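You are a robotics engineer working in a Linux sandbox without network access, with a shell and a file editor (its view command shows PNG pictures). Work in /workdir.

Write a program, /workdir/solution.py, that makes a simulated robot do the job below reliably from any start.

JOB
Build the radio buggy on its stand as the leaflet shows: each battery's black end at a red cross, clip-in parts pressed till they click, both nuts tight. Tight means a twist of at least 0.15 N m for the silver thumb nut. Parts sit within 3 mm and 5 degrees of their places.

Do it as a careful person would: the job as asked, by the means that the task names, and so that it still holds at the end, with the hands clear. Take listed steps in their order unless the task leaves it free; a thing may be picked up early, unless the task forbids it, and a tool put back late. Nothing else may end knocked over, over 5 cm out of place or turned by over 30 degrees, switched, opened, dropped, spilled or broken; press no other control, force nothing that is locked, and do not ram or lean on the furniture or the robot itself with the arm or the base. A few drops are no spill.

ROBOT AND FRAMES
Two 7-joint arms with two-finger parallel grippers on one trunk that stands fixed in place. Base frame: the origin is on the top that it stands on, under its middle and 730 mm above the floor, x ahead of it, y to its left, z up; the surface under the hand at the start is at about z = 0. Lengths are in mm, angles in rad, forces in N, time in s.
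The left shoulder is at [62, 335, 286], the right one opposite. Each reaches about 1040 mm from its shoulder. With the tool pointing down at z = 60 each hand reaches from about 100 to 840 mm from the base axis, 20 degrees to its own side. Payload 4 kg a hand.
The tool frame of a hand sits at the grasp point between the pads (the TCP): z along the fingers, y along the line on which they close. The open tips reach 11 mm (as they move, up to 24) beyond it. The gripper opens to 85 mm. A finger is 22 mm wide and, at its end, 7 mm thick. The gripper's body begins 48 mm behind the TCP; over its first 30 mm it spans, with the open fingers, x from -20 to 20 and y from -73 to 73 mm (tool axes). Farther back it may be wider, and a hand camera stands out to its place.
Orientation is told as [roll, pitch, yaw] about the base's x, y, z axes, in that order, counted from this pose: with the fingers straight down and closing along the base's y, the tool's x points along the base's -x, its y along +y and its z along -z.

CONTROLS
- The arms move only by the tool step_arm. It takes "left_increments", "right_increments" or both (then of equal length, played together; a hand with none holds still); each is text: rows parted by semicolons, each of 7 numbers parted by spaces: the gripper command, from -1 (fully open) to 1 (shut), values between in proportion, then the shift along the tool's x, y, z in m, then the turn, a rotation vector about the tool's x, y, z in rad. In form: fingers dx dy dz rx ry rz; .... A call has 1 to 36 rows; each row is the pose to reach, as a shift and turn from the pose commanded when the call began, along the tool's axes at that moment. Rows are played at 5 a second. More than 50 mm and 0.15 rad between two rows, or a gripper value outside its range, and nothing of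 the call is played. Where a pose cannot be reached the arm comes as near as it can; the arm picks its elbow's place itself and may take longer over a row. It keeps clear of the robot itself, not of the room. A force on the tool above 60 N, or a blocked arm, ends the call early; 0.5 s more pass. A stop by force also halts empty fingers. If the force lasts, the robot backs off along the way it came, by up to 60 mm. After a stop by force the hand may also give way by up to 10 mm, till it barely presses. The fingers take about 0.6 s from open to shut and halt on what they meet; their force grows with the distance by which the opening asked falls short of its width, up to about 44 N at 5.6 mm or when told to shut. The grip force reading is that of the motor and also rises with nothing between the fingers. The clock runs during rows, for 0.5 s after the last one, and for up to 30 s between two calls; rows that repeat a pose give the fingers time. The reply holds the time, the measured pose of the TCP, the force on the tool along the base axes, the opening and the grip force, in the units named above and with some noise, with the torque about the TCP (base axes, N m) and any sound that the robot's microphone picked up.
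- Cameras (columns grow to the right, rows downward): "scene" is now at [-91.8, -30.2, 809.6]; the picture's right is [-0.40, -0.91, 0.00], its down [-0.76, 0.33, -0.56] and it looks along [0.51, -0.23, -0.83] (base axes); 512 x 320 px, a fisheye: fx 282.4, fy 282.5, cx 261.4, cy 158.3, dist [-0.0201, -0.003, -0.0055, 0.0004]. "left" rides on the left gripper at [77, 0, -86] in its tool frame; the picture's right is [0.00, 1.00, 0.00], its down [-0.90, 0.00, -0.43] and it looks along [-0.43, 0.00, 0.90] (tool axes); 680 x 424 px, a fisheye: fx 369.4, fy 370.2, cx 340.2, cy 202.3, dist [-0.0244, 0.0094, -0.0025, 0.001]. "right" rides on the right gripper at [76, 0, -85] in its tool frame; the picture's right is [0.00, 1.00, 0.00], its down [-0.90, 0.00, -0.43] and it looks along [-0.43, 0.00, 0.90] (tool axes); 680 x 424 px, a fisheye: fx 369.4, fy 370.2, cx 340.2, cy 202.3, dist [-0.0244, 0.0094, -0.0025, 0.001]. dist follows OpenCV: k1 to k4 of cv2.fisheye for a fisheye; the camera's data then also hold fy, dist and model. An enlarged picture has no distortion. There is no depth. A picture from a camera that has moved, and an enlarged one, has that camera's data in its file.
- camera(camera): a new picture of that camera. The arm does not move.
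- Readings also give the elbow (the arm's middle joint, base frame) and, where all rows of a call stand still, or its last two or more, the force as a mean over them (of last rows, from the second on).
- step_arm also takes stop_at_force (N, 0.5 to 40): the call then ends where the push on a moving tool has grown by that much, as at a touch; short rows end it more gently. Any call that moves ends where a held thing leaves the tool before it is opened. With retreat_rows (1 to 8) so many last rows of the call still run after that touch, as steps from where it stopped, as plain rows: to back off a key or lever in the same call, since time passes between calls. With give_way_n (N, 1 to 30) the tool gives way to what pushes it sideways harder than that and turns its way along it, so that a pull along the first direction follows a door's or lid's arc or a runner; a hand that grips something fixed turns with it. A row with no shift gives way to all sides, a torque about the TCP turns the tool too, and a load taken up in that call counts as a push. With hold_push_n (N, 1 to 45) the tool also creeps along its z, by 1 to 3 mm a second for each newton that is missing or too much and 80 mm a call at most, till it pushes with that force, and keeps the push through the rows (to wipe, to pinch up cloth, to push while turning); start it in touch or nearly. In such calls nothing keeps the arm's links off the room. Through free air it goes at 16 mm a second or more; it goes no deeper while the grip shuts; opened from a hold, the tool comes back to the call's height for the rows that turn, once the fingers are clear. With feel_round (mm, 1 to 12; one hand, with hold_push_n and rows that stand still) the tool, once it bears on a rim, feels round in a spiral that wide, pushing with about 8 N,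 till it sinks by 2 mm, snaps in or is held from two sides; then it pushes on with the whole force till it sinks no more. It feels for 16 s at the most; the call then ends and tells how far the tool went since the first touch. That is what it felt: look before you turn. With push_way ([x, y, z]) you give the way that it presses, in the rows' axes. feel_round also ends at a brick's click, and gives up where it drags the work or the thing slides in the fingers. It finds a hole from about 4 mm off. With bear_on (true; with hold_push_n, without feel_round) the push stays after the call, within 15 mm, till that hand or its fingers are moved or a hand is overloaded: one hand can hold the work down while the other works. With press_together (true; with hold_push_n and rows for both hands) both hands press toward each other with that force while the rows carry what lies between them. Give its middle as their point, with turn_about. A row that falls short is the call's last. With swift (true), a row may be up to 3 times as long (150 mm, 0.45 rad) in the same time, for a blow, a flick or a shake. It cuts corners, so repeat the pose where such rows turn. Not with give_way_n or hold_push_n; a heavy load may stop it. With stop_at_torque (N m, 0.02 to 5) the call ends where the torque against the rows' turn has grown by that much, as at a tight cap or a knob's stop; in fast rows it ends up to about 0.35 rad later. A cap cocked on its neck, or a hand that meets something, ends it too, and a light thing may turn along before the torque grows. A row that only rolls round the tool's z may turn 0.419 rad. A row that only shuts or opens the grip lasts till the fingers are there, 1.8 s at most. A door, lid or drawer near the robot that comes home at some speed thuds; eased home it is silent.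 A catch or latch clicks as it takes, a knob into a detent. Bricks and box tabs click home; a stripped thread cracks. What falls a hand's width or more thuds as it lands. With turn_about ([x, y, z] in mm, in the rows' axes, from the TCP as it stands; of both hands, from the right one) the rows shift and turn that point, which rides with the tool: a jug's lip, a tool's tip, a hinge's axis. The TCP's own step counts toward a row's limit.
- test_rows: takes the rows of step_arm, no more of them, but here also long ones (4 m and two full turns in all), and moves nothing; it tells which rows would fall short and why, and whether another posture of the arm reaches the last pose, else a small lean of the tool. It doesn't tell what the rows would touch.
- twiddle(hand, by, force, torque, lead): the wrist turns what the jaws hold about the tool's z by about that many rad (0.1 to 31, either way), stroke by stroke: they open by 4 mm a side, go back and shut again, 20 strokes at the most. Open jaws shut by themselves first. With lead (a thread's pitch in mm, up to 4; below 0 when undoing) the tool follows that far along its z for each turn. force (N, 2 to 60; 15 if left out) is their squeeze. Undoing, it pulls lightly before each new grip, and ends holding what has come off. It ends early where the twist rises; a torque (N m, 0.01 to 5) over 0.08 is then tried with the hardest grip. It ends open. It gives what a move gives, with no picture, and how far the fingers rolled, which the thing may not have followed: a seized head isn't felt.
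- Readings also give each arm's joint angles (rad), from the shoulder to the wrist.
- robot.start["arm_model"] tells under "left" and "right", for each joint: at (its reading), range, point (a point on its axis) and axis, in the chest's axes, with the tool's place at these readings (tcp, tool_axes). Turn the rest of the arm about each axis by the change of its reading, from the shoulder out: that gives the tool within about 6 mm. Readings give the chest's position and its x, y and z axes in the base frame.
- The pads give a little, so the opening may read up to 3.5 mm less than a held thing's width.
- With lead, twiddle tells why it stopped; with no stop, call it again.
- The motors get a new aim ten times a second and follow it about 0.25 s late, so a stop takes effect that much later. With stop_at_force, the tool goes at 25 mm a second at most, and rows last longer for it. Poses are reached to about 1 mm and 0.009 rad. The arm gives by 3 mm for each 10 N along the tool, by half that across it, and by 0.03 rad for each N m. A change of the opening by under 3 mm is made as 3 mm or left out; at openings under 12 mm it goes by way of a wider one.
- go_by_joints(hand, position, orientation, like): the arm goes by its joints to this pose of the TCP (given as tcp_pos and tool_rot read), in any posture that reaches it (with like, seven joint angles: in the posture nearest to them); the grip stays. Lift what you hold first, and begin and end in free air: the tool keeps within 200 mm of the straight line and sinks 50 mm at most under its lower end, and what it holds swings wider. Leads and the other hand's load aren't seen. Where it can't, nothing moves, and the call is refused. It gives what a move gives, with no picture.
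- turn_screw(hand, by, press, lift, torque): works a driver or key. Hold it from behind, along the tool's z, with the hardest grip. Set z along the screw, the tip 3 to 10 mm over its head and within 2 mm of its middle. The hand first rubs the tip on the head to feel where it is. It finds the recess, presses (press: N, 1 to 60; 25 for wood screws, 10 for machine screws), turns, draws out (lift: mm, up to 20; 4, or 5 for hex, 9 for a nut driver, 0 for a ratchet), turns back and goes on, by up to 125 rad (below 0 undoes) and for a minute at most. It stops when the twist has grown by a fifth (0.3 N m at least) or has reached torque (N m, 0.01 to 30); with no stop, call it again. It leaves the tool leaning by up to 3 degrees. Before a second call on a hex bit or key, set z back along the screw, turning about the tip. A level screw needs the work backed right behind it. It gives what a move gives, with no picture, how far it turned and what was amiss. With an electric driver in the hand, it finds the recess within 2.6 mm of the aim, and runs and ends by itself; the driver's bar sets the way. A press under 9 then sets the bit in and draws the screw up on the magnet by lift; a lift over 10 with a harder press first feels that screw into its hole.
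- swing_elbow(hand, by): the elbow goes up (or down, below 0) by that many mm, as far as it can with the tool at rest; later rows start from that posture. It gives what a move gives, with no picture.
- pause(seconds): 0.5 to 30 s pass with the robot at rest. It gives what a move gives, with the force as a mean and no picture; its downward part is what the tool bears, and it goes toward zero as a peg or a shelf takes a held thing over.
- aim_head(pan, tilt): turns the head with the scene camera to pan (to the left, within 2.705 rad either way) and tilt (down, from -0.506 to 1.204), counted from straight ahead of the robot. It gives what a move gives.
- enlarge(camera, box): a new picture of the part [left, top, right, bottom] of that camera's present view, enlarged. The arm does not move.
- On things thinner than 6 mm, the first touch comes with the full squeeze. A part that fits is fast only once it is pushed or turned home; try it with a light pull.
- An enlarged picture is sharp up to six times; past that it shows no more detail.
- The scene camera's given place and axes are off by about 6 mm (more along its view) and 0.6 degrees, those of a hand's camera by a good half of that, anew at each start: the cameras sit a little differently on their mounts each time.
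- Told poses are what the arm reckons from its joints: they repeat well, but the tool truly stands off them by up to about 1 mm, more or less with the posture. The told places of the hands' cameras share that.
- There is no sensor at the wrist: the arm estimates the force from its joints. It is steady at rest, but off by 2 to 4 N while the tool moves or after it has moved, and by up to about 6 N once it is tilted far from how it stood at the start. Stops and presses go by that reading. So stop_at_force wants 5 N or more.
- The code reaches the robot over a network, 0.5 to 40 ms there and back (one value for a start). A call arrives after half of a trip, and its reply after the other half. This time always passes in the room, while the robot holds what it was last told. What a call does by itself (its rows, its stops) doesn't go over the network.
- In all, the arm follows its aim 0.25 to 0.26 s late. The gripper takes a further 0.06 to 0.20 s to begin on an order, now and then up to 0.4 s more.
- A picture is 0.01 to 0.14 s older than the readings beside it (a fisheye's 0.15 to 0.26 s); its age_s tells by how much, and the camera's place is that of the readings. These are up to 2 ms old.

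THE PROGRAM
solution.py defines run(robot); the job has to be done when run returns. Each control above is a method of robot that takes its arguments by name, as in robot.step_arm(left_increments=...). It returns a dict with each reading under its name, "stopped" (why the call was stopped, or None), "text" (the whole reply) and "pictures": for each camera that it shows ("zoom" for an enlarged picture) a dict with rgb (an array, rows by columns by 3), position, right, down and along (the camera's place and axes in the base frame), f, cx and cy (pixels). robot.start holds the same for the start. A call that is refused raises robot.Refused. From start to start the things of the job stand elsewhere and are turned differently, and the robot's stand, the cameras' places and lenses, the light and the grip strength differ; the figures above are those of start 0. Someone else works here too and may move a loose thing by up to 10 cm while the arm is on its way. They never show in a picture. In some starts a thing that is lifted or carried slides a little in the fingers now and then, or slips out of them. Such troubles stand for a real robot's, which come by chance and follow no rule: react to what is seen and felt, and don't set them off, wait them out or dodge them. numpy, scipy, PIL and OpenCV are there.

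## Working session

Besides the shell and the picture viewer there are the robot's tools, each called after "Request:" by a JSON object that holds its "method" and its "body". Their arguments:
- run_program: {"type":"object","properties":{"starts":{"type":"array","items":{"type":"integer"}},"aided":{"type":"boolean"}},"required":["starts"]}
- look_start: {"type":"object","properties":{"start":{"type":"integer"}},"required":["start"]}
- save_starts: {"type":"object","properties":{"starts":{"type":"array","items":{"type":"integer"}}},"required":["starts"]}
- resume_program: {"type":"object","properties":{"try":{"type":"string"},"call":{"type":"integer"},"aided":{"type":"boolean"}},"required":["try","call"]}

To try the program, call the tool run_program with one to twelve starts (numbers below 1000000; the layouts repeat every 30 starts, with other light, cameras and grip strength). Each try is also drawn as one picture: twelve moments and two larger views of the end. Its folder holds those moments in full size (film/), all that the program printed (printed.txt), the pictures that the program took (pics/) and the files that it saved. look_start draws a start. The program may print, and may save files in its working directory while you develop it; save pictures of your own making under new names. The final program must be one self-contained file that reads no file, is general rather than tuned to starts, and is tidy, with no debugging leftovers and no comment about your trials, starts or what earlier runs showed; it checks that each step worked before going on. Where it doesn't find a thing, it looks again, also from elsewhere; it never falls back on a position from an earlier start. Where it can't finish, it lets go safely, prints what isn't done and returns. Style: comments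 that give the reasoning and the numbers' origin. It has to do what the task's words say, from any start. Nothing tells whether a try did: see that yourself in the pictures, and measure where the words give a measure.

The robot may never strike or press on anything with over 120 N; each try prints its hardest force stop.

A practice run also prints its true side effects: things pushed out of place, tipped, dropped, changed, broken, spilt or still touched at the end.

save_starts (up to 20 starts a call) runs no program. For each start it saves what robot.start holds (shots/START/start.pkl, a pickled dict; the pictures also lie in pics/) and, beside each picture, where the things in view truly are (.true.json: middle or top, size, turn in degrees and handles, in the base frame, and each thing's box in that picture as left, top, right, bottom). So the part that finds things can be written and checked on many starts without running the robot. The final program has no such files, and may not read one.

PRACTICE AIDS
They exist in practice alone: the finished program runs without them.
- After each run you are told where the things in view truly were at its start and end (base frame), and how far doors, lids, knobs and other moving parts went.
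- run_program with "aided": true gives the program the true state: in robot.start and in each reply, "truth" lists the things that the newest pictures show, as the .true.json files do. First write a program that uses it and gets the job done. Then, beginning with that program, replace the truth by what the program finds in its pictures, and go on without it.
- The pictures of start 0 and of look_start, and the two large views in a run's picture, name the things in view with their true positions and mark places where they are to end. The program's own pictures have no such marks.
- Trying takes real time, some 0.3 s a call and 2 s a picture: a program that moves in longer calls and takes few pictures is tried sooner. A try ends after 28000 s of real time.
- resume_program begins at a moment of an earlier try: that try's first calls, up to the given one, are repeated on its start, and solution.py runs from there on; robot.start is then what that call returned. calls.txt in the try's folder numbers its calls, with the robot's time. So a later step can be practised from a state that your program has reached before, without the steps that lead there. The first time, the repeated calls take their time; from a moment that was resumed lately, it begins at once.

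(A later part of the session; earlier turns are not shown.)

```bash
cd /workdir && cat src/a_geom.py src/b_models.py
```

```text
import functools
import itertools
import re

import cv2
import numpy as np
from scipy.optimize import least_squares
from scipy.spatial import ConvexHull
from scipy.spatial.distance import cdist
from scipy.spatial.transform import Rotation

X, Y, Z = np.eye(3)


# ---------------------------------------------------------------- geometry (mm, rad)

def unit(v):
    v = np.asarray(v, float)
    return v / (np.linalg.norm(v, axis=-1, keepdims=True) + 1e-12)


def turn(vector):
    """The 4 x 4 pose that turns by a rotation vector."""
    T = np.eye(4)
    T[:3, :3] = cv2.Rodrigues(np.asarray(vector, float))[0]
    return T


def swing(a, b):
    """The shortest turn that takes direction a to direction b."""
    axis = np.cross(a, b)
    return turn(unit(axis) * np.arctan2(np.linalg.norm(axis), np.dot(a, b)))


def shift(x, y=None, z=None):
    T = np.eye(4)
    T[:3, 3] = x if y is None else (x, y, z)
    return T


def frame(x_axis, y_axis, z_axis, origin):
    T = shift(origin)
    T[:3, :3] = np.column_stack([x_axis, y_axis, z_axis])
    return T


def inv(T):
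    out = np.eye(4)
    out[:3, :3] = T[:3, :3].T
    out[:3, 3] = -T[:3, :3].T @ T[:3, 3]
    return out


def carry(T, points):
    return np.asarray(points, float) @ T[:3, :3].T + T[:3, 3]


def rotvec(T):
    return Rotation.from_matrix(T[:3, :3]).as_rotvec()


def nudged(T, twist):
    """T shifted by twist[:3] and turned by twist[3:] about its own origin, both in the outer axes."""
    out = T.copy()
    out[:3, :3] = turn(twist[3:])[:3, :3] @ T[:3, :3]
    out[:3, 3] += twist[:3]
    return out


def between(A, B, share):
    """The pose that lies this share of the way from A to B."""
    return nudged(A, share * np.r_[B[:3, 3] - A[:3, 3], rotvec(B @ inv(A))])


def apart(A, B):
    """Distance and angle between two poses."""
    return np.linalg.norm(A[:3, 3] - B[:3, 3]), np.linalg.norm(rotvec(B @ inv(A)))


def box(xs, ys, zs, paint, bevel=None):
    """A block. bevel = (height, inset in x, inset in y) draws its top in, like the chassis' lead-ins."""
    if bevel is None:
        return np.array(list(itertools.product(xs, ys, zs)), float), paint
    h, dx, dy = bevel
    (x0, x1), (y0, y1) = sorted(xs), sorted(ys)
    lower = itertools.product(xs, ys, (zs[0], zs[1] - h))
    upper = itertools.product((x0 + dx, x1 - dx), (y0 + dy, y1 - dy), zs[1:])
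    return np.array([*lower, *upper], float), paint


def prism(axis, outline, span, paint):
    """An outline, given in the two other coordinates, drawn out along an axis (0, 1 or 2)."""
    return np.array([np.insert(np.array(p, float), axis, s) for s in span for p in outline]), paint


def lathe(axis, profile, paint, at=(0, 0), sides=24):
    """A round piece from (place along the axis, radius) pairs."""
    angles = np.arange(sides) * 2 * np.pi / sides
    # Corners lie a little outside the circle and flats as much inside it.
    ring = np.c_[np.cos(angles), np.sin(angles)] * 2 / (1 + np.cos(np.pi / sides))
    return np.vstack([np.insert(ring * r + at, axis, s, axis=1) for s, r in profile]), paint


def moved(T, pieces):
    return [(carry(T, corners), paint) for corners, paint in pieces]


class Solid:
    """A union of convex, painted pieces, for ray casting, clearance tests and edge prediction."""

    def __init__(self, pieces):
        self.pieces = pieces
        self.corners = np.vstack([corners for corners, _ in pieces])
        self.paints = np.array([PAINTS.index(paint) for _, paint in pieces])
        planes, self.first, ends, sides, owner = [], [], [], [], []
        base = 0
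        for k, (corners, _) in enumerate(pieces):
            hull = ConvexHull(corners)
            self.first.append(sum(map(len, planes)))
            _, once = np.unique(hull.equations.round(4) + 0.0, axis=0, return_index=True)
            planes.append(hull.equations[once])
            normals = hull.equations[:, :3]
            for a, (triangle, neighbours) in enumerate(zip(hull.simplices, hull.neighbors)):
                for opposite, b in enumerate(neighbours):
                    if a < b and normals[a] @ normals[b] < 0.99999:
                        ends.append(base + np.delete(triangle, opposite))
                        sides.append((normals[a], normals[b]))
                        owner.append(k)
            base += len(corners)
        self.planes = np.vstack(planes).astype(np.float32)
        self.ends, self.sides, self.owner = np.array(ends), np.array(sides), np.array(owner)
        # Facets of round pieces meet at under 25 degrees and show no line between them.
        self.creased = (self.sides[:, 0] * self.sides[:, 1]).sum(1) < np.cos(0.45)
        self.low, self.high = self.corners.min(0), self.corners.max(0)
        self.middle = (self.low + self.high) / 2
        self.radius = np.linalg.norm(self.corners - self.middle, axis=1).max()

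    def cast(self, origin, rays):
        """For each ray, how many of its lengths away it enters the solid (inf if never), and the paint there."""
        closing = rays.astype(np.float32) @ self.planes[:, :3].T
        closing[np.abs(closing) < 1e-7] = 1e-7
        reach = -(self.planes[:, :3] @ origin.astype(np.float32) + self.planes[:, 3]) / closing
        enter = np.maximum.reduceat(np.where(closing < 0, reach, 0), self.first, axis=1)
        leave = np.minimum.reduceat(np.where(closing > 0, reach, np.inf), self.first, axis=1)
        enter[enter >= leave] = np.inf
        return enter.min(1), self.paints[enter.argmin(1)]

    def heights(self, points):
        """How far each point lies outside each piece, by its faces."""
        return np.vstack([np.maximum.reduceat(chunk.astype(np.float32) @ self.planes[:, :3].T + self.planes[:, 3], self.first, axis=1)
                          for chunk in np.array_split(points, 1 + len(points) // 4000)])

    def clearance(self, points, exact_within=25):
        """A lower bound on each point's distance from the solid; negative inside it."""
        out = np.maximum(self.low - points, points - self.high).max(1)
        near = out < exact_within
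        if near.any():
            out[near] = np.maximum(out[near], self.heights(points[near]).min(1))
        return out

    def advance(self, points, margin):
        """How far the solid, grown by the margin, can go along its z, coming from behind, until it meets a point."""
        least = np.inf
        for (corners, _), planes in zip(self.pieces, np.split(self.planes, self.first[1:])):
            low, high = corners.min(0) - margin, corners.max(0) + margin
            ahead = points[(points[:, 0] > low[0]) & (points[:, 0] < high[0]) & (points[:, 1] > low[1]) & (points[:, 1] < high[1])]
            if len(ahead):
                facing = np.where(np.abs(planes[:, 2]) < 1e-6, 1e-6, planes[:, 2])
                reach = (ahead @ planes[:, :3].T + planes[:, 3] - margin) / facing
                enter, leave = reach[:, facing > 0].max(1), reach[:, facing < 0].min(1)
                least = min(least, enter[enter < leave].min(initial=np.inf))
        return least

    @functools.cache
    def skin(self, spacing):
        """Points all over the surface, about this far apart; corners and edges are preferred."""
        ends = self.corners[self.ends]
        edge, share = self.along_edges(np.arange(len(ends)), spacing / 2)
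        points = [self.corners, ends[edge, 0] + share[:, None] * (ends[edge, 1] - ends[edge, 0])]
        for corners, _ in self.pieces:
            for a, b, c in corners[ConvexHull(corners).simplices]:
                steps = [np.linspace(0, 1, 2 + int(1.5 * np.linalg.norm(side) / spacing)) for side in (b - a, c - a)]
                u, v = (grid.ravel() for grid in np.meshgrid(*steps))
                points.append((a + u[:, None] * (b - a) + v[:, None] * (c - a))[u + v <= 1])
        points = np.vstack(points)
        points = points[self.clearance(points) > -0.05]
        points = points[np.unique(np.floor(points / spacing), axis=0, return_index=True)[1]]
        return np.vstack([points, self.corners]).astype(np.float32)

    @functools.cache
    def skin_paints(self, spacing):
        return self.paints[self.heights(self.skin(spacing)).argmin(1)]

    def along_edges(self, chosen, spacing):
        """Evenly spaced samples on the chosen edges: the edge and the share of its length."""
        lengths = np.linalg.norm(np.diff(self.corners[self.ends[chosen]], axis=1)[:, 0], axis=1)
        total = np.cumsum(lengths)
        marks = np.arange(spacing / 2, total[-1], spacing)
        k = np.searchsorted(total, marks)
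        return chosen[k], 1 - (total[k] - marks) / lengths[k]


class Thing:
    """A solid at a pose."""

    def __init__(self, solid, pose):
        self.solid, self.pose = solid, pose

    @property
    def middle(self):
        return carry(self.pose, self.solid.middle)

    def outline(self, border=0):
        """The corners of a box round it."""
        return carry(self.pose, list(itertools.product(*zip(self.solid.low - border, self.solid.high + border))))

    def cast(self, origin, rays):
        back = inv(self.pose)
        return self.solid.cast(carry(back, origin), rays @ back[:3, :3].T)

    def clearance(self, points, exact_within=25):
        return self.solid.clearance(carry(inv(self.pose), points), exact_within)


# ---------------------------------------------------------------- the kit, as measured in enlarged pictures

# Typical colours, with the light's colour cast taken out.
COLOURS = {
    'table': (151, 139, 101), 'mat': (84, 119, 96), 'wood': (120, 89, 55), 'grey': (127, 128, 130),
    'blue': (44, 80, 138), 'green': (57, 117, 64), 'purple': (81, 57, 93), 'red': (181, 61, 52),
    'orange': (178, 94, 34), 'yellow': (113, 89, 20), 'black': (44, 43, 43), 'white': (188, 186, 179),
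    'paper': (164, 160, 151), 'steel': (107, 105, 100), 'brass': (107, 85, 33), 'silver': (161, 159, 154),
    'mirror': (116, 107, 77), 'hole': (19, 19, 18), 'robot': (31, 31, 30),
}
PAINTS = list(COLOURS)
LOG_COLOURS = np.log(np.array(list(COLOURS.values()), float) + 6)
# These may show any brightness and take on the colour of what is near them.
SHINY = np.isin(PAINTS, ('steel', 'brass', 'hole', 'mirror', 'silver', 'robot'))
BOTH = (-1, 1)

# Places along the chassis, whose frame has its origin on the middle of its floor and x to the front.
DECK = 32.0                             # the floor's height over the table
AXLES, POSTS = (-82, 82), (-44, 60)
BAYS = (-17.75, 17.75, 0)               # the middle one last: its neighbours then guide it in


def chassis_pieces():
    def rib(xs, ys, height):
        return box(xs, ys, (0, height), 'grey', (1.2, 0.7, 0.7))

    pieces = [box((-118, 118), (-28, 28), (-4, 0), 'grey'), box((-126, 126), (-25, 25), (-DECK, -4), 'wood'),
              box((-74, -58), (-19.3, 6.3), (0, 3), 'grey'),
              rib((-76, -74), (-17, 4), 6.1), rib((-58, -56), (-17, 4), 6.1),
              rib((-70.7, -61.3), (-20.8, -19.3), 6.1), rib((-70.7, -61.3), (6.3, 7.8), 6.1)]
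    for s in BOTH:
        pieces += [box((s * 118.4, s * 124.4), (-20, 20), (-4, 0), 'wood'),
                   box((s * 126, s * 147), (-12, 12), (-DECK, 2 - DECK), 'steel'),
                   box((-45, 45), (s * 28.4, s * 34.4), (-DECK, 5), 'wood'),
                   box((-8 + s * 25.7, -8 + s * 28.8), (-28, 28), (0, 12), 'grey', (1.5, 1, 0.1)),
                   rib((38 + s * 12.4, 38 + s * 14.5), (-20.4, 20.4), 4.6),
                   rib((23.5, 52.5), (s * 18.3, s * 20.4), 4.6),
                   rib((-110.4 + s * 4.2, -110.4 + s * 6.6), (-12.5, 12.5), 12),
                   rib((-117, -103.8), (s * 10.2, s * 12.5), 12),
                   rib((-76 + s * 23.4, -76 + s * 25.5), (-22.5, 22.5), 3.7),
                   rib((82 + s * 14.4, 82 + s * 16.5), (-22.5, 22.5), 3.7),
                   lathe(2, [(0, 3), (8, 3), (11, 1.3)], 'grey', (110, s * 14), 16)]
        for x in AXLES:
            pieces.append(box((x - 8, x + 8), (s * 21, s * 27), (0, 11), 'grey'))
            pieces += [box((x + t * 2.4, x + t * 8), (s * 21, s * 27), (0, 18), 'grey', (2.5, 1.5, 1.5)) for t in BOTH]
        pieces += [box((-28, 12), (s * y - 1.5, s * y + 1.5), (0, 7.4), 'grey', (1.5, 1, 1)) for y in (8.87, 26.6)]
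        pieces += [box((36, 40), (s * y - 1.25, s * y + 1.25), (0, 0.2), 'brass') for y in (3, 9)]
    for x in POSTS:
        pieces += [lathe(2, [(0, 4.1), (32, 4.1)], 'grey', (x, 0), 16),
                   lathe(2, [(32, 2.4), (47, 2.4), (48, 1.6)], 'steel', (x, 0), 16)]
    for y in BAYS:
        pieces += [box((8 - a, 8 + a), (y - b, y + b), (0, 0.15), 'red') for a, b in ((5, 1.2), (1.2, 5))]
    return pieces


def motor_pieces():
    # A circle of 20 mm with two flats 15.5 mm apart.
    arc = np.linspace(-0.887, 0.887, 7)
    outline = 10 * np.vstack([s * np.c_[np.sin(arc), np.cos(arc)] for s in BOTH])
    return [prism(1, outline, (-12.5, -8), 'red'), prism(1, outline, (-8, 12.3), 'steel'),
            lathe(1, [(12.3, 1), (15.2, 1)], 'steel', sides=8), lathe(1, [(15.2, 4.9), (21.2, 4.9)], 'brass', sides=16)]


def axle_pieces():
    pieces = [lathe(1, [(-28, 2), (28, 2)], 'steel', sides=16)]
    for s in BOTH:
        pieces += [lathe(1, [(s * 27.6, 4.3), (s * 29, 5.6), (s * 34, 5.6)], 'yellow', sides=16),
                   lathe(1, [(s * 34, 19.5), (s * 36.5, 23.5), (s * 51.5, 23.5), (s * 54, 19.5)], 'black', sides=20),
                   lathe(1, [(s * 33.9, 14.5), (s * 54.1, 15)], 'yellow', sides=16)]
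    return pieces


def cap_pieces(half, height, paint):
    """The gearbox cover and the axle clamp: a roof on two legs, with a block over each bearing."""
    pieces = [box((-half, half), (-27, 27), (height - 3, height), paint, (0.7, 0.7, 0.7))]
    for s in BOTH:
        pieces += [box((-half, half), (s * 21.2, s * 27), (18.2, height - 3), paint),
                   box((s * (half - 3), s * half), (-20.1, 20.1), (0, height - 3), paint)]
    return pieces


def body_pieces():
    def slab(outline, paint):
        return np.array([(x, s * y, z) for x, y, z in outline for s in BOTH], float), paint

    pieces = [box((-101, 99), (-28, 28), (0, 2.5), 'red'),
              slab([(-26.5, 20.5, 2.5), (44, 20.5, 2.5), (44, 20.5, 4.5), (-26.5, 20.5, 4.5),
                    (-14, 19.8, 20.7), (23, 19.8, 20.7)], 'red'),
              slab([(99, 25.7, 2.5), (99, 25.7, 0), (119, 25.7, -10.2), (118, 25.7, -12)], 'red'),
              slab([(27.5, 16.4, 17.5), (41.6, 16.4, 6.7), (26.5, 16.4, 16.5), (40.6, 16.4, 5.7)], 'black'),
              lathe(2, [(2.5, 5.6), (11.6, 5.6)], 'black', (-76, 13), 16)]
    for s in BOTH:
        pieces += [prism(1, [(-49, 0), (51.5, 0), (46, -12), (-43.5, -12)], (s * 26, s * 28), 'red'),
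                   box((67.7, 98.6), (s * 2.7, s * 9.3), (2.5, 2.7), 'white'),
                   box((-11.4, 19.4), (s * 2.7, s * 9.3), (20.7, 20.9), 'white')]
    return pieces + [lathe(2, [(2.5, 2.8), (2.6, 2.8)], 'hole', (x, 0), 16) for x in POSTS]


def jaw_pieces(gap):
    """The palm and the fingers with their links, in the tool's frame."""
    tip, y = tip_reach(gap), gap / 2
    pieces = [prism(0, [(-20, -48), (20, -48), (43, -80), (43, -100), (-43, -100), (-43, -80)], (-20, 20), 'robot')]
    for s in BOTH:
        pieces += [box((-11, 11), (s * y, s * (y + 7.3)), (tip - 37.5, tip), 'robot'),
                   box((-7.7, 7.7), (s * (y + 1), s * (y + 12.5)), (tip - 45, tip - 6.5), 'robot'),
                   prism(0, [(s * a, b) for a, b in ((y + 2, tip - 38), (y + 14, tip - 38), (y + 32, tip - 47),
                                                     (62 + y / 6, -66 - y / 2), (40, -96), (8, -80))], (-14, 14), 'robot'),
                   prism(0, [(s * a, b) for a, b in ((y + 1, tip - 46), (y + 14, tip - 40), (20, -84), (6, -80))],
                         (-19.7, 19.7), 'robot')]
    return pieces


def tip_reach(gap):
    """How far the finger tips stand beyond the TCP: 11 mm when open and 24 mm when shut, on links of 57.5 mm."""
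    return np.sqrt(57.5 ** 2 - (gap / 2 - 5.7) ** 2) - 33.1


@functools.cache
def jaws(gap):
    """What a hand's camera sees of that hand."""
    return Solid(jaw_pieces(gap))


@functools.cache
def gripper(gap):
    """The whole hand: jaws, wrist, the camera on its stalk and the two housings."""
    return Solid(jaw_pieces(gap) + [
        lathe(2, [(-90, 38), (-190, 46)], 'robot', sides=8),
        prism(1, [(30, -112), (62, -90), (84, -82), (97, -108), (35, -128)], (-14, 14), 'robot'),
        box((30, 74), (-47, 47), (-163, -139), 'robot'), box((-52, -30), (-18, 18), (-124, -80), 'robot')])


CHASSIS = Solid(chassis_pieces())
BATTERY_RACK = Solid([box((-30, 30), (-75, 75), (0, 10), 'wood')] + [
    box((s * 17, s * 23), (y + t * 6.3, y + t * 9.1), (10, 12.3), 'wood') for s in BOTH for t in BOTH for y in (-50, 0, 50)])
AERIAL_RACK = Solid([box((-22.5, 22.5), (-68, 139), (0, 10), 'wood'), lathe(2, [(10, 7.7), (20, 7.7)], 'wood', sides=16),
                     box((-13.5, 13.5), (-60, -46), (10, 22), 'wood'),
                     *(lathe(2, [(10, 1.8), (19, 1.8)], 'steel', (0, y), 8) for y in (55, 110))])
# The leaflet leans back on a prop; its origin is the middle of its lower edge.
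LEAFLET = Solid([prism(1, [(0, 0), (190, 265), (193, 0)], (-210, 210), 'paper')])


class Hold:
    """Two opposite faces that the pads can take, at these two places along an axis of the part.

    enough: the area in mm2 that the pads should cover. within: limits on the part's z for that area.
    squash: how much the faces give in the grip.
    """

    def __init__(self, axis, span, enough, within=(-np.inf, np.inf), squash=0):
        self.axis, self.span, self.enough, self.within, self.squash = axis, span, enough, within, squash
        self.width = span[1] - span[0]
        self.gap = self.width - squash

    def patch(self, solid):
        """Points, one to the mm2, midway between the faces wherever both are there."""
        across = [np.arange(solid.low[k] + 0.5, solid.high[k]) for k in range(3) if k != self.axis]
        grid = np.array(list(itertools.product(*across)))
        both = [solid.clearance(np.insert(grid, self.axis, end, axis=1)) < 0
                for end in (self.span[0] + 0.3, self.span[1] - 0.3)]
        points = np.insert(grid[both[0] & both[1]], self.axis, np.mean(self.span), axis=1)
        return points[(points[:, 2] >= self.within[0]) & (points[:, 2] <= self.within[1])]


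class Kind:
    """A sort of part: its shape, how it can be held, how it can lie, and the turns that leave it the same.

    downs: the part's directions that can point down when it lies on the table, the usual one first.
    """

    def __init__(self, name, pieces, holds, downs, half_turn=None, round_about=None):
        self.name, self.solid, self.holds, self.round_about = name, Solid(pieces), holds, round_about
        self.twins = [np.eye(4)] if round_about is None else [turn(round_about * a) for a in STEPS]
        if half_turn is not None:
            self.twins += [turn(half_turn * np.pi) @ twin for twin in self.twins]
        self.rests = [self.resting(unit(down)) for down in downs]
        self.lyings = [pose for rest in self.rests for pose in self.turned(rest)]

    def resting(self, down):
        """The pose on the table, with the middle over the origin."""
        pose = (swing(down, -Z) if down[2] < 0.99 else turn(X * np.pi)) @ shift(-self.solid.middle)
        return shift(-Z * carry(pose, self.solid.corners)[:, 2].min()) @ pose

    def turned(self, rest):
        """A resting pose turned round the vertical in steps, until it looks the same again."""
        twins = rest[:3, :3] @ np.array(self.twins)[:, :3, :3]
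        poses = [turn(Z * yaw) @ rest for yaw in STEPS]
        return [rest, *itertools.takewhile(lambda pose: np.abs(twins - pose[:3, :3]).max((1, 2)).min() > 0.05, poses[1:])]


class Part(Thing):
    def __init__(self, kind, pose):
        super().__init__(kind.solid, pose)
        self.kind, self.fitted = kind, False


STEPS = np.radians(np.arange(0, 360, 15))
MOTOR = Kind('motor', motor_pieces(), [Hold(1, (-12.5, 21.2), 65), Hold(0, (-7.75, 7.75), 150), Hold(2, (-10, 10), 50)],
             [X, -Z, -Y], half_turn=Y)
# A squeezed tyre takes the whole axle out of shape. Across the tread that does no harm; across its width it would.
AXLE_HOLDS = [Hold(0, (-23.5, 23.5), 80, squash=15.5)]
REAR_AXLE = Kind('rear axle', axle_pieces() + [lathe(1, [(9, 12.1), (15, 12.1)], 'white', sides=20)], AXLE_HOLDS,
                 [-Z, Y, -Y], round_about=Y)
FRONT_AXLE = Kind('front axle', axle_pieces(), AXLE_HOLDS, [-Z, Y], half_turn=Z, round_about=Y)
COVER = Kind('gearbox cover', cap_pieces(23, 29, 'blue'), [Hold(0, (-23, 23), 200), Hold(1, (-27, 27), 150)],
             [-Z, X, Z, Y, (0, 18.2, -6.9)], half_turn=Z)
CLAMP = Kind('axle clamp', cap_pieces(14, 23, 'green'), [Hold(0, (-14, 14), 180), Hold(1, (-27, 27), 60)],
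             [-Z, X, Z, (0, 18.2, -6.9)], half_turn=Z)
BATTERY = Kind('battery', [lathe(0, [(-25, 6.3), (-24.3, 7), (9, 7)], 'orange'), lathe(0, [(9, 7), (23.3, 7), (24, 6.3)], 'black'),
                           lathe(0, [(24, 2.5), (25.2, 2.5)], 'steel', sides=12)],
               [Hold(1, (-7, 7), 60)], [-Z, -X], round_about=X)
BUMPER = Kind('bumper', [prism(2, [(-9, -31), (9.2, -31), (16, -23.5), (19, 0), (16, 23.5), (9.2, 31), (-9, 31)], (0, 14), 'black'),
                         *(lathe(2, [(-0.1, 3.3), (14.1, 3.3)], 'hole', (0, s * 14), 16) for s in BOTH)],
              [Hold(1, (-31, 31), 90), Hold(2, (0, 14), 200), Hold(0, (-9, 19), 50)], [-Z, Z, -X, Y, -Y])
RECEIVER = Kind('receiver', [box((-12, 12), (-18, 18), (0, 17), 'purple'), box((-8, 8), (-14, 14), (17, 17.2), 'white')],
                [Hold(1, (-18, 18), 180), Hold(0, (-12, 12), 180), Hold(2, (0, 17), 180)], [-Z, X, Y, Z], half_turn=Z)
BODY = Kind('body', body_pieces(), [Hold(1, (-28, 28), 180)], [-Z, Z, Y, -Y])
# The nut's fluted sides mirror the table. Fingers on more than the top 8 mm would hit the cabin as they turn it.
NUT = Kind('thumb nut', [lathe(2, [(0, 6.5), (16, 6.5)], 'mirror'), lathe(2, [(16, 12.8), (27.8, 12.8)], 'mirror'),
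                         lathe(2, [(27.8, 12.8), (28, 12.8)], 'silver'), lathe(2, [(-0.1, 2.7), (28.1, 2.7)], 'hole', sides=16)],
           [Hold(1, (-12.8, 12.8), 28, (21, 28))], [-Z, X, Z, (16, 0, -6.3)], round_about=Z)
WING = Kind('wing', [box((-4, 4), (-10, 10), (0, 56), 'black'), box((-15.5, 15.5), (-42, 42), (56, 59.7), 'white'),
                     *(box((-16.5, 16.5), (s * 42, s * 44.2), (50.5, 66), 'black') for s in BOTH)],
            [Hold(1, (-10, 10), 100, (0, 50)), Hold(0, (-4, 4), 200, (0, 50))], [(50.5, 0, -12.5), X, Z], half_turn=Z)
AERIAL = Kind('aerial', [lathe(2, [(0, 1.5), (1, 2.2), (8, 2.2)], 'black', sides=12),
                         lathe(2, [(8, 5.9), (24, 5.9), (30, 2.5)], 'black', sides=16), lathe(2, [(30, 1.45), (85, 1.45)], 'steel', sides=12),
                         lathe(2, [(82.5, 1.6), (84.5, 4), (88.5, 4), (91, 1.9)], 'yellow', sides=16)],
              [Hold(1, (-5.9, 5.9), 40)], [-Z, (76, 0, 1.9)], round_about=Z)
```

```bash
cd /workdir && cat src/c_vision.py src/d_arm.py
```

```text
# ---------------------------------------------------------------- fitting models to pictures

class View:
    """An enlarged picture (so a plain pinhole one) with the pose of its camera."""

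    def __init__(self, picture, mount=None):
        self.rgb = picture['rgb']
        right, along = unit(picture['right']), unit(picture['along'])
        right = unit(right - along * (right @ along))
        self.told = frame(right, np.cross(along, right), along, picture['position'])
        self.told_f = picture['f']
        # Pixel centres are at whole numbers here, at halves in the camera's data.
        self.centre = np.array([picture['cx'], picture['cy']]) - 0.5
        self.mount = Mount() if mount is None else mount
        self.size = np.array(self.rgb.shape[1::-1])
        self.cover = []     # parts of the robot that stand in the picture
        # In logarithms, light level and colour cast drop out of every difference.
        self.log = np.log(cv2.GaussianBlur(self.rgb.astype(np.float32), (0, 0), 0.9) + 6)

    @property
    def pose(self):
        return self.told @ self.mount.offset

    @property
    def f(self):
        return self.told_f * self.mount.lens

    def pixels(self, points):
        local = carry(inv(self.pose), points)
        return self.centre + self.f * local[..., :2] / np.maximum(local[..., 2:], 1)

    def rays(self, pixels):
        """Rays through pixels, of unit depth."""
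        flat = (np.asarray(pixels, float) - self.centre) / self.f
        return np.concatenate([flat, np.ones_like(flat[..., :1])], -1) @ self.pose[:3, :3].T

    def on_level(self, pixels, z):
        rays, origin = self.rays(pixels), self.pose[:3, 3]
        return origin + rays * (z - origin[2]) / np.minimum(rays[..., 2:], -1e-3)

    def sees(self, pixels, border=0):
        return ((pixels >= border) & (pixels <= self.size - 1 - border)).all(-1)

    def cast(self, things, pixels):
        """Depth and paint of the nearest of the things at each pixel; the table where there is none."""
        rays, origin = self.rays(pixels), self.pose[:3, 3]
        depth, paint = np.full(len(rays), np.inf), np.full(len(rays), PAINTS.index('table'))
        for thing in things:
            off = np.linalg.norm(np.cross(unit(rays), thing.middle - origin), axis=1)
            near = np.flatnonzero(off < thing.solid.radius)
            if len(near):
                reach, its_paint = thing.cast(origin, rays[near])
                closer = reach < depth[near]
                depth[near[closer]], paint[near[closer]] = reach[closer], its_paint[closer]
        return depth, paint


class Mount:
    """How a camera truly sits relative to its told pose, and its true focal length over the told one."""

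    def __init__(self):
        self.offset, self.lens = np.eye(4), 1.0


def sample(image, pixels):
    pixels = pixels.astype(np.float32)
    return cv2.remap(image, pixels[..., 0], pixels[..., 1], cv2.INTER_LINEAR, borderMode=cv2.BORDER_REPLICATE)


def stress_hue(steps):
    """Log colour steps with the change of hue stressed: shadows and shading change only brightness."""
    grey = steps.mean(-1, keepdims=True)
    return (grey + 2.5 * (steps - grey)) / np.sqrt(3)


class Edges:
    """Points on the visible edges of a thing, each with the picture's edges that lie near it.

    Offsets are in mm at the point's distance, along the edge's normal in the picture.
    """

    def __init__(self, view, thing, others, reach, count=400):
        solid, eye = thing.solid, view.pose[:3, 3]
        ends = solid.corners[solid.ends]
        facing = np.einsum('esk,ek->es', solid.sides, carry(inv(thing.pose), eye) - ends[:, 0]) > 0
        drawn = (facing[:, 0] != facing[:, 1]) | (facing.all(1) & solid.creased)
        at = view.pixels(carry(thing.pose, ends))
        drawn &= ((at.max(1) > 0) & (at.min(1) < view.size)).all(1)
        drawn = np.flatnonzero(drawn)
        self.count = 0
        if not len(drawn):
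            return
        length = np.linalg.norm(ends[drawn, 1] - ends[drawn, 0], axis=1).sum()
        edge, share = solid.along_edges(drawn, max(0.5, length / (2 * count)))
        direction = unit(ends[edge, 1] - ends[edge, 0]) @ thing.pose[:3, :3].T
        points = carry(thing.pose, ends[edge, 0] + share[:, None] * (ends[edge, 1] - ends[edge, 0]))
        pixels = view.pixels(points)
        tangent = view.pixels(points + direction) - pixels
        depth = (points - eye) @ view.pose[:3, 2]
        scale = view.f / np.maximum(depth, 1)
        keep = np.flatnonzero(view.sees(pixels, 4) & (depth > 20) & (np.linalg.norm(tangent, axis=1) > 0.25 * scale))
        scene = [thing, *(other for other in others if other is not thing), *view.cover]
        keep = keep[view.cast(scene, pixels[keep])[0] > depth[keep] - 0.4]
        self.count = len(keep)
        if not self.count:
            return
        self.edge, self.share, self.points = edge[keep], share[keep], points[keep]
        self.pixels, tangent, scale = pixels[keep], unit(tangent[keep]), scale[keep, None]
        self.normal = tangent[:, ::-1] * (1, -1)
        # How the offset changes when the point moves, and when the focal length does.
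        flat = (self.pixels - view.centre) / view.f
        spread = (self.normal * flat).sum(1)
        self.slope = np.c_[self.normal, -spread] @ view.pose[:3, :3].T
        self.lens_slope = spread * depth[keep]
        before, after = (view.cast(scene, self.pixels + side * 0.25 * scale * self.normal)[1] for side in (-1, 1))
        self.paints = np.c_[before, after]
        self._find_steps(view, tangent, scale, reach)

    def _find_steps(self, view, tangent, scale, reach):
        half = int(np.clip(reach * np.median(scale), 3, 60)) + 2
        across = np.arange(-half, half + 1)[None, :, None] * self.normal[:, None]
        profile = np.mean([sample(view.log, self.pixels[:, None] + across + t * tangent[:, None])
                           for t in (-3, -1.5, 0, 1.5, 3)], axis=0)
        steps = stress_hue(profile[:, 2:] - profile[:, :-2])
        strength = np.linalg.norm(steps, axis=2)
        # Between two paints the step must go the way that their colours lead one to expect.
        before, after = self.paints.T
        expected = stress_hue(LOG_COLOURS[after] - LOG_COLOURS[before])
        self.telling = (np.linalg.norm(expected, axis=1) > 0.35) & ~SHINY[before] & ~SHINY[after]
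        agreeing = np.einsum('nsk,nk->ns', steps, unit(expected)).clip(0)
        strength = np.where(self.telling[:, None], agreeing ** 2 / (strength + 1e-6) + 0.1 * strength, strength)
        left, here, right = strength[:, :-2], strength[:, 1:-1], strength[:, 2:]
        peaks = np.where((here > left) & (here >= right), here, 0)
        best = np.argsort(-peaks, axis=1)[:, :8]
        left, here, right, peaks = (np.take_along_axis(a, best, 1) for a in (left, here, right, peaks))
        fine = (0.5 * (left - right) / np.minimum(left - 2 * here + right, -1e-6)).clip(-0.5, 0.5)
        self.offsets = (best - (half - 2) + fine) / scale
        # Grain and wood texture make steps of up to about 0.03; real edges 0.1 and more.
        self.trust = peaks ** 2 / (peaks ** 2 + 0.06 ** 2) * (0.5 + 0.5 * peaks / (peaks.max(1, keepdims=True) + 1e-6))
        self.trust *= np.where(before != after, 1, 0.6)[:, None]
        self.pixel_size = 1 / scale[:, 0]

    def match(self, predicted, blur):
        """Each point's likely offset and the weight it deserves, if it lies near the predicted offset."""
        blur = np.maximum(blur, 0.7 * self.pixel_size)[:, None]
        odds = self.trust * np.exp(-0.5 * ((self.offsets - predicted[:, None]) / blur) ** 2)
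        total = odds.sum(1)
        return (odds * self.offsets).sum(1) / (total + 1e-9), total / (total + 0.15)

    def pose_slopes(self, origin):
        return np.c_[self.slope, np.cross(self.points - origin, self.slope)]

    def mount_slopes(self, view):
        slopes = -self.pose_slopes(view.pose[:3, 3])
        axes = view.pose[:3, :3]
        return np.c_[slopes[:, :3] @ axes, slopes[:, 3:] @ axes, self.lens_slope]

    def support(self):
        """The share of the points between two paints that have a clear edge of the picture on them."""
        blur = np.maximum(0.4, 1.2 * self.pixel_size)[:, None]
        found = (self.trust * np.exp(-0.5 * (self.offsets / blur) ** 2)).max(1).clip(0, 0.6) / 0.6
        weight = np.where(self.paints[:, 0] != self.paints[:, 1], 1, 0.25)
        return found @ weight / weight.sum()


def solve_edges(terms, stiffness, pull, reach):
    """The step in the unknowns that best lays the models' edges on the pictures' edges.

    terms: (Edges, slopes of their offsets by the unknowns). The prior, a stiffness matrix, draws the
    step towards pull. Matching starts as wide as the reach and narrows, so that no single wrong edge decides.
    """
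    step = np.zeros(len(pull))
    for blur in np.geomspace(reach / 2, min(0.2, reach / 2), 10):
        normal, side = stiffness.copy(), stiffness @ pull
        for edges, slopes in terms:
            offsets, weights = edges.match(slopes @ step, blur)
            # Errors along one edge go together, so a view counts like some 40 points of 0.15 mm each.
            weights = weights * min(1, 40 / edges.count) / 0.15 ** 2
            normal += slopes.T @ (slopes * weights[:, None])
            side += slopes.T @ (weights * offsets)
        step = np.linalg.solve(normal, side)
    return step


def fit(views, thing, others, doubt, reaches=(3, 1.2, 0.6), axes=None):
    """Refines the thing's pose; returns how well the pictures' edges support it, from 0 to 1.

    doubt: how far the pose may be off, three shifts and three turns along the given axes (the base's by default).
    others: what else may be in sight.
    """
    start = thing.pose
    basis = np.kron(np.eye(2), np.eye(3) if axes is None else axes[:3, :3])
    stiffness = basis @ np.diag(np.asarray(doubt, float) ** -2) @ basis.T
    for reach in (*reaches, None):
        found = [Edges(view, thing, others, reach or 1) for view in views]
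        found = [edges for edges in found if edges.count > 10]
        if not found:
            return 0.0
        if reach is None:
            return float(np.mean([edges.support() for edges in found]))
        pull = np.r_[start[:3, 3] - thing.pose[:3, 3], rotvec(start @ inv(thing.pose))]
        terms = [(edges, edges.pose_slopes(thing.pose[:3, 3])) for edges in found]
        thing.pose = nudged(thing.pose, solve_edges(terms, stiffness, pull, reach))


def solve_mount(shots, guess):
    """A hand camera's offset and the level chassis' pose, from (told camera pose, chassis as that camera sees it) pairs."""
    def poses(v):
        return shift(v[:3]) @ turn(v[3:6]), nudged(guess, np.r_[v[6:9], 0, 0, v[9]])

    def misfit(v):
        offset, chassis = poses(v)
        errors = [inv(chassis) @ told @ offset @ seen for told, seen in shots]
        # The arm's own reckoning is good to about 0.5 mm, a fitted tilt to 0.005 rad; the cameras sit some 4 mm and 0.006 rad off.
        return np.r_[np.concatenate([np.r_[e[:3, 3] / 0.5, rotvec(e) / 0.005] for e in errors]),
                     v[:3] / 4, v[3:6] / 0.006, v[6:8] / 10, (chassis[2, 3] - DECK) / 0.5]

    return poses(least_squares(misfit, np.zeros(10), x_scale='jac').x)


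# ---------------------------------------------------------------- the arms

TOOL_DOWN = np.diag([-1.0, 1.0, -1.0, 1.0])     # the tool's pose at roll = pitch = yaw = 0
FULL_GAP = 85.0
# Balls along the upper arm, forearm and wrist, as shares of shoulder, elbow, wrist and TCP; and their radii.
ARM_BALLS = np.array([(1 - s, s, 0, 0) for s in np.linspace(0.2, 1, 8)] + [(0, 1 - s, s, 0) for s in np.linspace(0.15, 1, 7)]
                     + [(0, 0, 1 - s, s) for s in (0.15, 0.3)])
ARM_RADII = np.repeat([58, 50, 50], [8, 7, 2])
BALL = unit([v for v in itertools.product((-1, 0, 1), repeat=3) if any(v)])


class Trouble(Exception):
    """A step did not work out."""


class Chain:
    """Kinematics of one arm, from robot.start['arm_model']."""

    def __init__(self, start, name):
        model = start['arm_model'][name]
        chest = frame(*start['chest axes'], start['chest position'])
        self.at = np.array(model['at'])
        self.limit = np.array(model['range'])
        self.points = carry(chest, model['point'])
        self.axes = unit(np.array(model['axis']) @ chest[:3, :3].T)
        self.tool = chest @ frame(*model['tool_axes'], model['tcp'])
        # With all joints at zero the arm stands upright, its axes along z and y in turn.
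        self.upright_tool, points, axes = (a[0] for a in self.forward(np.zeros(7)))
        self.signs = np.sign(axes.sum(1))
        self.shoulder = np.r_[points[0, :2], points[1, 2]]
        self.upper, self.fore = points[3, 2] - points[1, 2], points[5, 2] - points[3, 2]
        self.wrist_to_tcp = self.upright_tool[2, 3] - points[5, 2]

    def forward(self, joints):
        """For each row of joint angles: the tool's pose, and a point on each joint's axis, and that axis."""
        joints = np.atleast_2d(joints)
        n = len(joints)
        turns = Rotation.from_rotvec(((joints - self.at)[..., None] * self.axes).reshape(-1, 3))
        turns = turns.as_matrix().reshape(n, 7, 3, 3)
        T = np.tile(np.eye(4), (n, 1, 1))
        points, axes = np.empty((n, 7, 3)), np.empty((n, 7, 3))
        for i in range(7):
            R = T[:, :3, :3].copy()
            points[:, i], axes[:, i] = R @ self.points[i] + T[:, :3, 3], R @ self.axes[i]
            T[:, :3, :3] = R @ turns[:, i]
            T[:, :3, 3] = points[:, i] - T[:, :3, :3] @ self.points[i]
        return T @ self.tool, points, axes

    def posture(self, pose, swivel=0.0, flipped=False, care=1.0):
        """Joint angles for a pose with the elbow up, or swivelled from there; None if a joint is near its end.

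        flipped: with the forearm rolled by half a turn and the wrist bent the other way. care: scales the margins.
        """
        line = pose[:3, 3] - self.wrist_to_tcp * pose[:3, 2] - self.shoulder
        span = np.linalg.norm(line)
        bend = (span ** 2 - self.upper ** 2 - self.fore ** 2) / (2 * self.upper * self.fore)
        if abs(bend) > 0.96 - 0.03 * care:
            return None
        bend = np.arccos(bend)
        lift = np.arctan2(self.fore * np.sin(bend), self.upper + self.fore * np.cos(bend))
        bearing = np.arctan2(line[1], line[0])
        upper = turn(Z * bearing) @ turn(Y * np.arccos(line[2] / span)) @ turn(Z * swivel) @ turn(-Y * lift)
        first = zyz(upper)
        if abs(wrapped(first[0] - bearing)) > np.pi / 2:
            first = wrapped(np.array([first[0] + np.pi, -first[1], first[2] + np.pi]))
        last = zyz((upper @ turn(Y * bend))[:3, :3].T @ pose[:3, :3] @ self.upright_tool[:3, :3].T)
        joints = np.r_[first, bend, last] * self.signs
        if flipped:
            joints[4:] = wrapped(np.array([joints[4] + np.pi, -joints[5], joints[6] + np.pi]))
        # The margins leave room for small corrections; a straight wrist would make those slow and wide.
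        spare = np.minimum(joints - self.limit[:, 0], self.limit[:, 1] - joints)
        if (spare / care < (0.15, 0.1, 0.15, 0.06, 0.15, 0.08, 0.15)).any() or abs(joints[5]) < 0.15 * care:
            return None
        return joints


def zyz(R):
    middle = np.arccos(np.clip(R[2, 2], -1, 1))
    return np.array([np.arctan2(R[1, 2], R[0, 2]), middle, np.arctan2(R[2, 1], -R[2, 0])])


def wrapped(angle):
    return (angle + np.pi) % (2 * np.pi) - np.pi


class Session:
    """The robot with its latest readings."""

    def __init__(self, robot):
        self.robot, self.reading = robot, robot.start
        self.sounds = []

    def call(self, control, **arguments):
        self.reading = getattr(self.robot, control)(**arguments)
        for line in re.findall(r'heard: (.*)', self.reading['text']):
            self.sounds += re.findall(r'snap|click|pop|thud|crack', line)
        return self.reading

    def enlarge(self, camera, box_, mount=None):
        reply = self.robot.enlarge(camera=camera, box=[int(round(v)) for v in box_])
        return View(reply['pictures']['zoom'], mount)


class Hand:
    """One arm with its gripper and camera."""

    def __init__(self, session, name):
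        self.session, self.name = session, name
        self.chain = Chain(session.robot.start, name)
        self.mount = Mount()
        self.lens = session.robot.start['pictures'][name]
        self.told_camera = inv(self.pose) @ View(self.lens).told
        self.aim, self.asked_gap = self.pose, FULL_GAP      # as commanded
        self.resting = self.joints      # its posture while the other arm works

    def read(self, key):
        return np.array(self.session.reading[f'{self.name}_{key}'], float)

    @property
    def pose(self):
        T = np.eye(4)
        T[:3, :3] = Rotation.from_euler('xyz', self.read('tool_rot')).as_matrix()
        return shift(self.read('tcp_pos')) @ T @ TOOL_DOWN

    @property
    def joints(self):
        return self.read('joint angles')

    @property
    def gap(self):
        return float(self.read('finger_gap'))

    @property
    def camera(self):
        """The camera's pose in the tool's frame."""
        return self.told_camera @ self.mount.offset

    def play(self, poses, **options):
        """Plays poses as rows, which count from the commanded pose."""
        back, grip = inv(self.aim), 1 - 2 * self.asked_gap / FULL_GAP
        steps = [back @ pose for pose in poses]
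        rows = ';'.join(' '.join(f'{v:.6f}' for v in (grip, *step[:3, 3] / 1000, *rotvec(step))) for step in steps)
        reply = self.session.call('step_arm', **{f'{self.name}_increments': rows}, **options)
        # The joints move in steps of 0.1 degrees, so the measured pose scatters by 0.2 mm round the commanded one,
        # which is the better guide. Only where a call has not gone as told is the commanded pose unknown.
        distance, angle = apart(poses[-1], self.pose)
        if distance > 1.5 or angle > 0.02 or reply['stopped']:
            self.aim = self.pose
        else:
            self.aim = shift(0.25 * (self.pose - poses[-1])[:3, 3]) @ poses[-1]
        return reply

    def slide(self, goal, speed=120, **options):
        """Goes straight to the goal at this speed in mm/s; rows last 0.2 s."""
        distance, angle = apart(self.aim, goal)
        count = int(np.clip(np.ceil(max(distance / (0.2 * speed), angle / 0.1)), 1, 35))
        return self.play([between(self.aim, goal, k / count) for k in range(1, count + 1)] + [goal], **options)

    def feel(self, goal, force, speed=10):
        """Slides towards the goal until it meets this force; tells whether it did."""
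        return self.slide(goal, speed, stop_at_force=force)['stopped'] is not None

    def set_gap(self, gap):
        self.asked_gap = float(np.clip(gap, 0, FULL_GAP))
        # Rubber that gives in the grip is taken for a lost part, which ends the call early.
        for _ in range(3):
            if not self.play([self.aim] * 2)['stopped']:
                break

    def go(self, joints, splits=2):
        """Moves all joints evenly to these angles. The robot refuses ways that bulge, so those are taken by halves."""
        pose = self.chain.forward(joints)[0][0]
        orientation = Rotation.from_matrix((pose @ TOOL_DOWN)[:3, :3]).as_euler('xyz')
        try:
            reply = self.session.call('go_by_joints', hand=self.name, position=pose[:3, 3].tolist(),
                                      orientation=orientation.tolist(), like=joints.tolist())
        except self.session.robot.Refused as refusal:
            if not splits:
                raise Trouble(refusal) from None
            self.go((self.joints + joints) / 2, splits - 1)
            self.go(joints, splits - 1)
        else:
            self.aim = pose if apart(pose, self.pose)[0] < 1.5 else self.pose
            note('went', self.name, np.abs(self.joints - joints).max(), self.pose[:3, 3])
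            if reply['stopped']:
                raise Trouble(reply['stopped'])

    def look(self, points):
        """An enlarged picture that takes in these points, as far as the camera sees them."""
        view = self.session.enlarge(self.name, box_round(self.lens, self.pose @ self.camera, points), self.mount)
        # The camera's told pose wanders by a millimetre against the tool's, though the two are bolted together.
        view.told = self.pose @ self.told_camera
        view.cover = [Thing(jaws(round(self.gap)), self.pose)]
        return view

    def pose_to_see(self, point, bearing, tilt, distance):
        """The tool's pose that aims the camera at the point, tilted from straight down towards the bearing."""
        along = np.array([np.sin(tilt) * np.cos(bearing), np.sin(tilt) * np.sin(bearing), -np.cos(tilt)])
        right = np.array([-np.sin(bearing), np.cos(bearing), 0])
        return frame(right, np.cross(along, right), along, point - distance * along) @ inv(self.camera)

    def balls(self, joints):
        """For each posture, the tool's pose and the centres of balls that fill the arm from shoulder to gripper."""
        tools, points, _ = self.chain.forward(joints)
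        wrist = tools[:, :3, 3] - self.chain.wrist_to_tcp * tools[:, :3, 2]
        ends = np.stack([np.broadcast_to(self.chain.shoulder, wrist.shape), points[:, 3], wrist, tools[:, :3, 3]], 1)
        return tools, ARM_BALLS @ ends


def box_round(lens, camera, points):
    """The box of a fisheye picture that holds the points. Its pixels count angles; the distortion is too small to matter."""
    local = carry(inv(camera), points)
    off = np.arctan2(np.linalg.norm(local[:, :2], axis=1), local[:, 2])
    size = np.array(lens['rgb'].shape[1::-1])
    pixels = np.clip((lens['cx'], lens['cy']) + lens['f'] * off[:, None] * unit(local[:, :2]), 0, size)
    # Enlarging more than six times shows no more detail.
    half = np.maximum(np.ptp(pixels, axis=0) / 2, size[0] / 12)
    centre = np.clip((pixels.min(0) + pixels.max(0)) / 2, half, size - half)
    return [*(centre - half), *(centre + half)]
```

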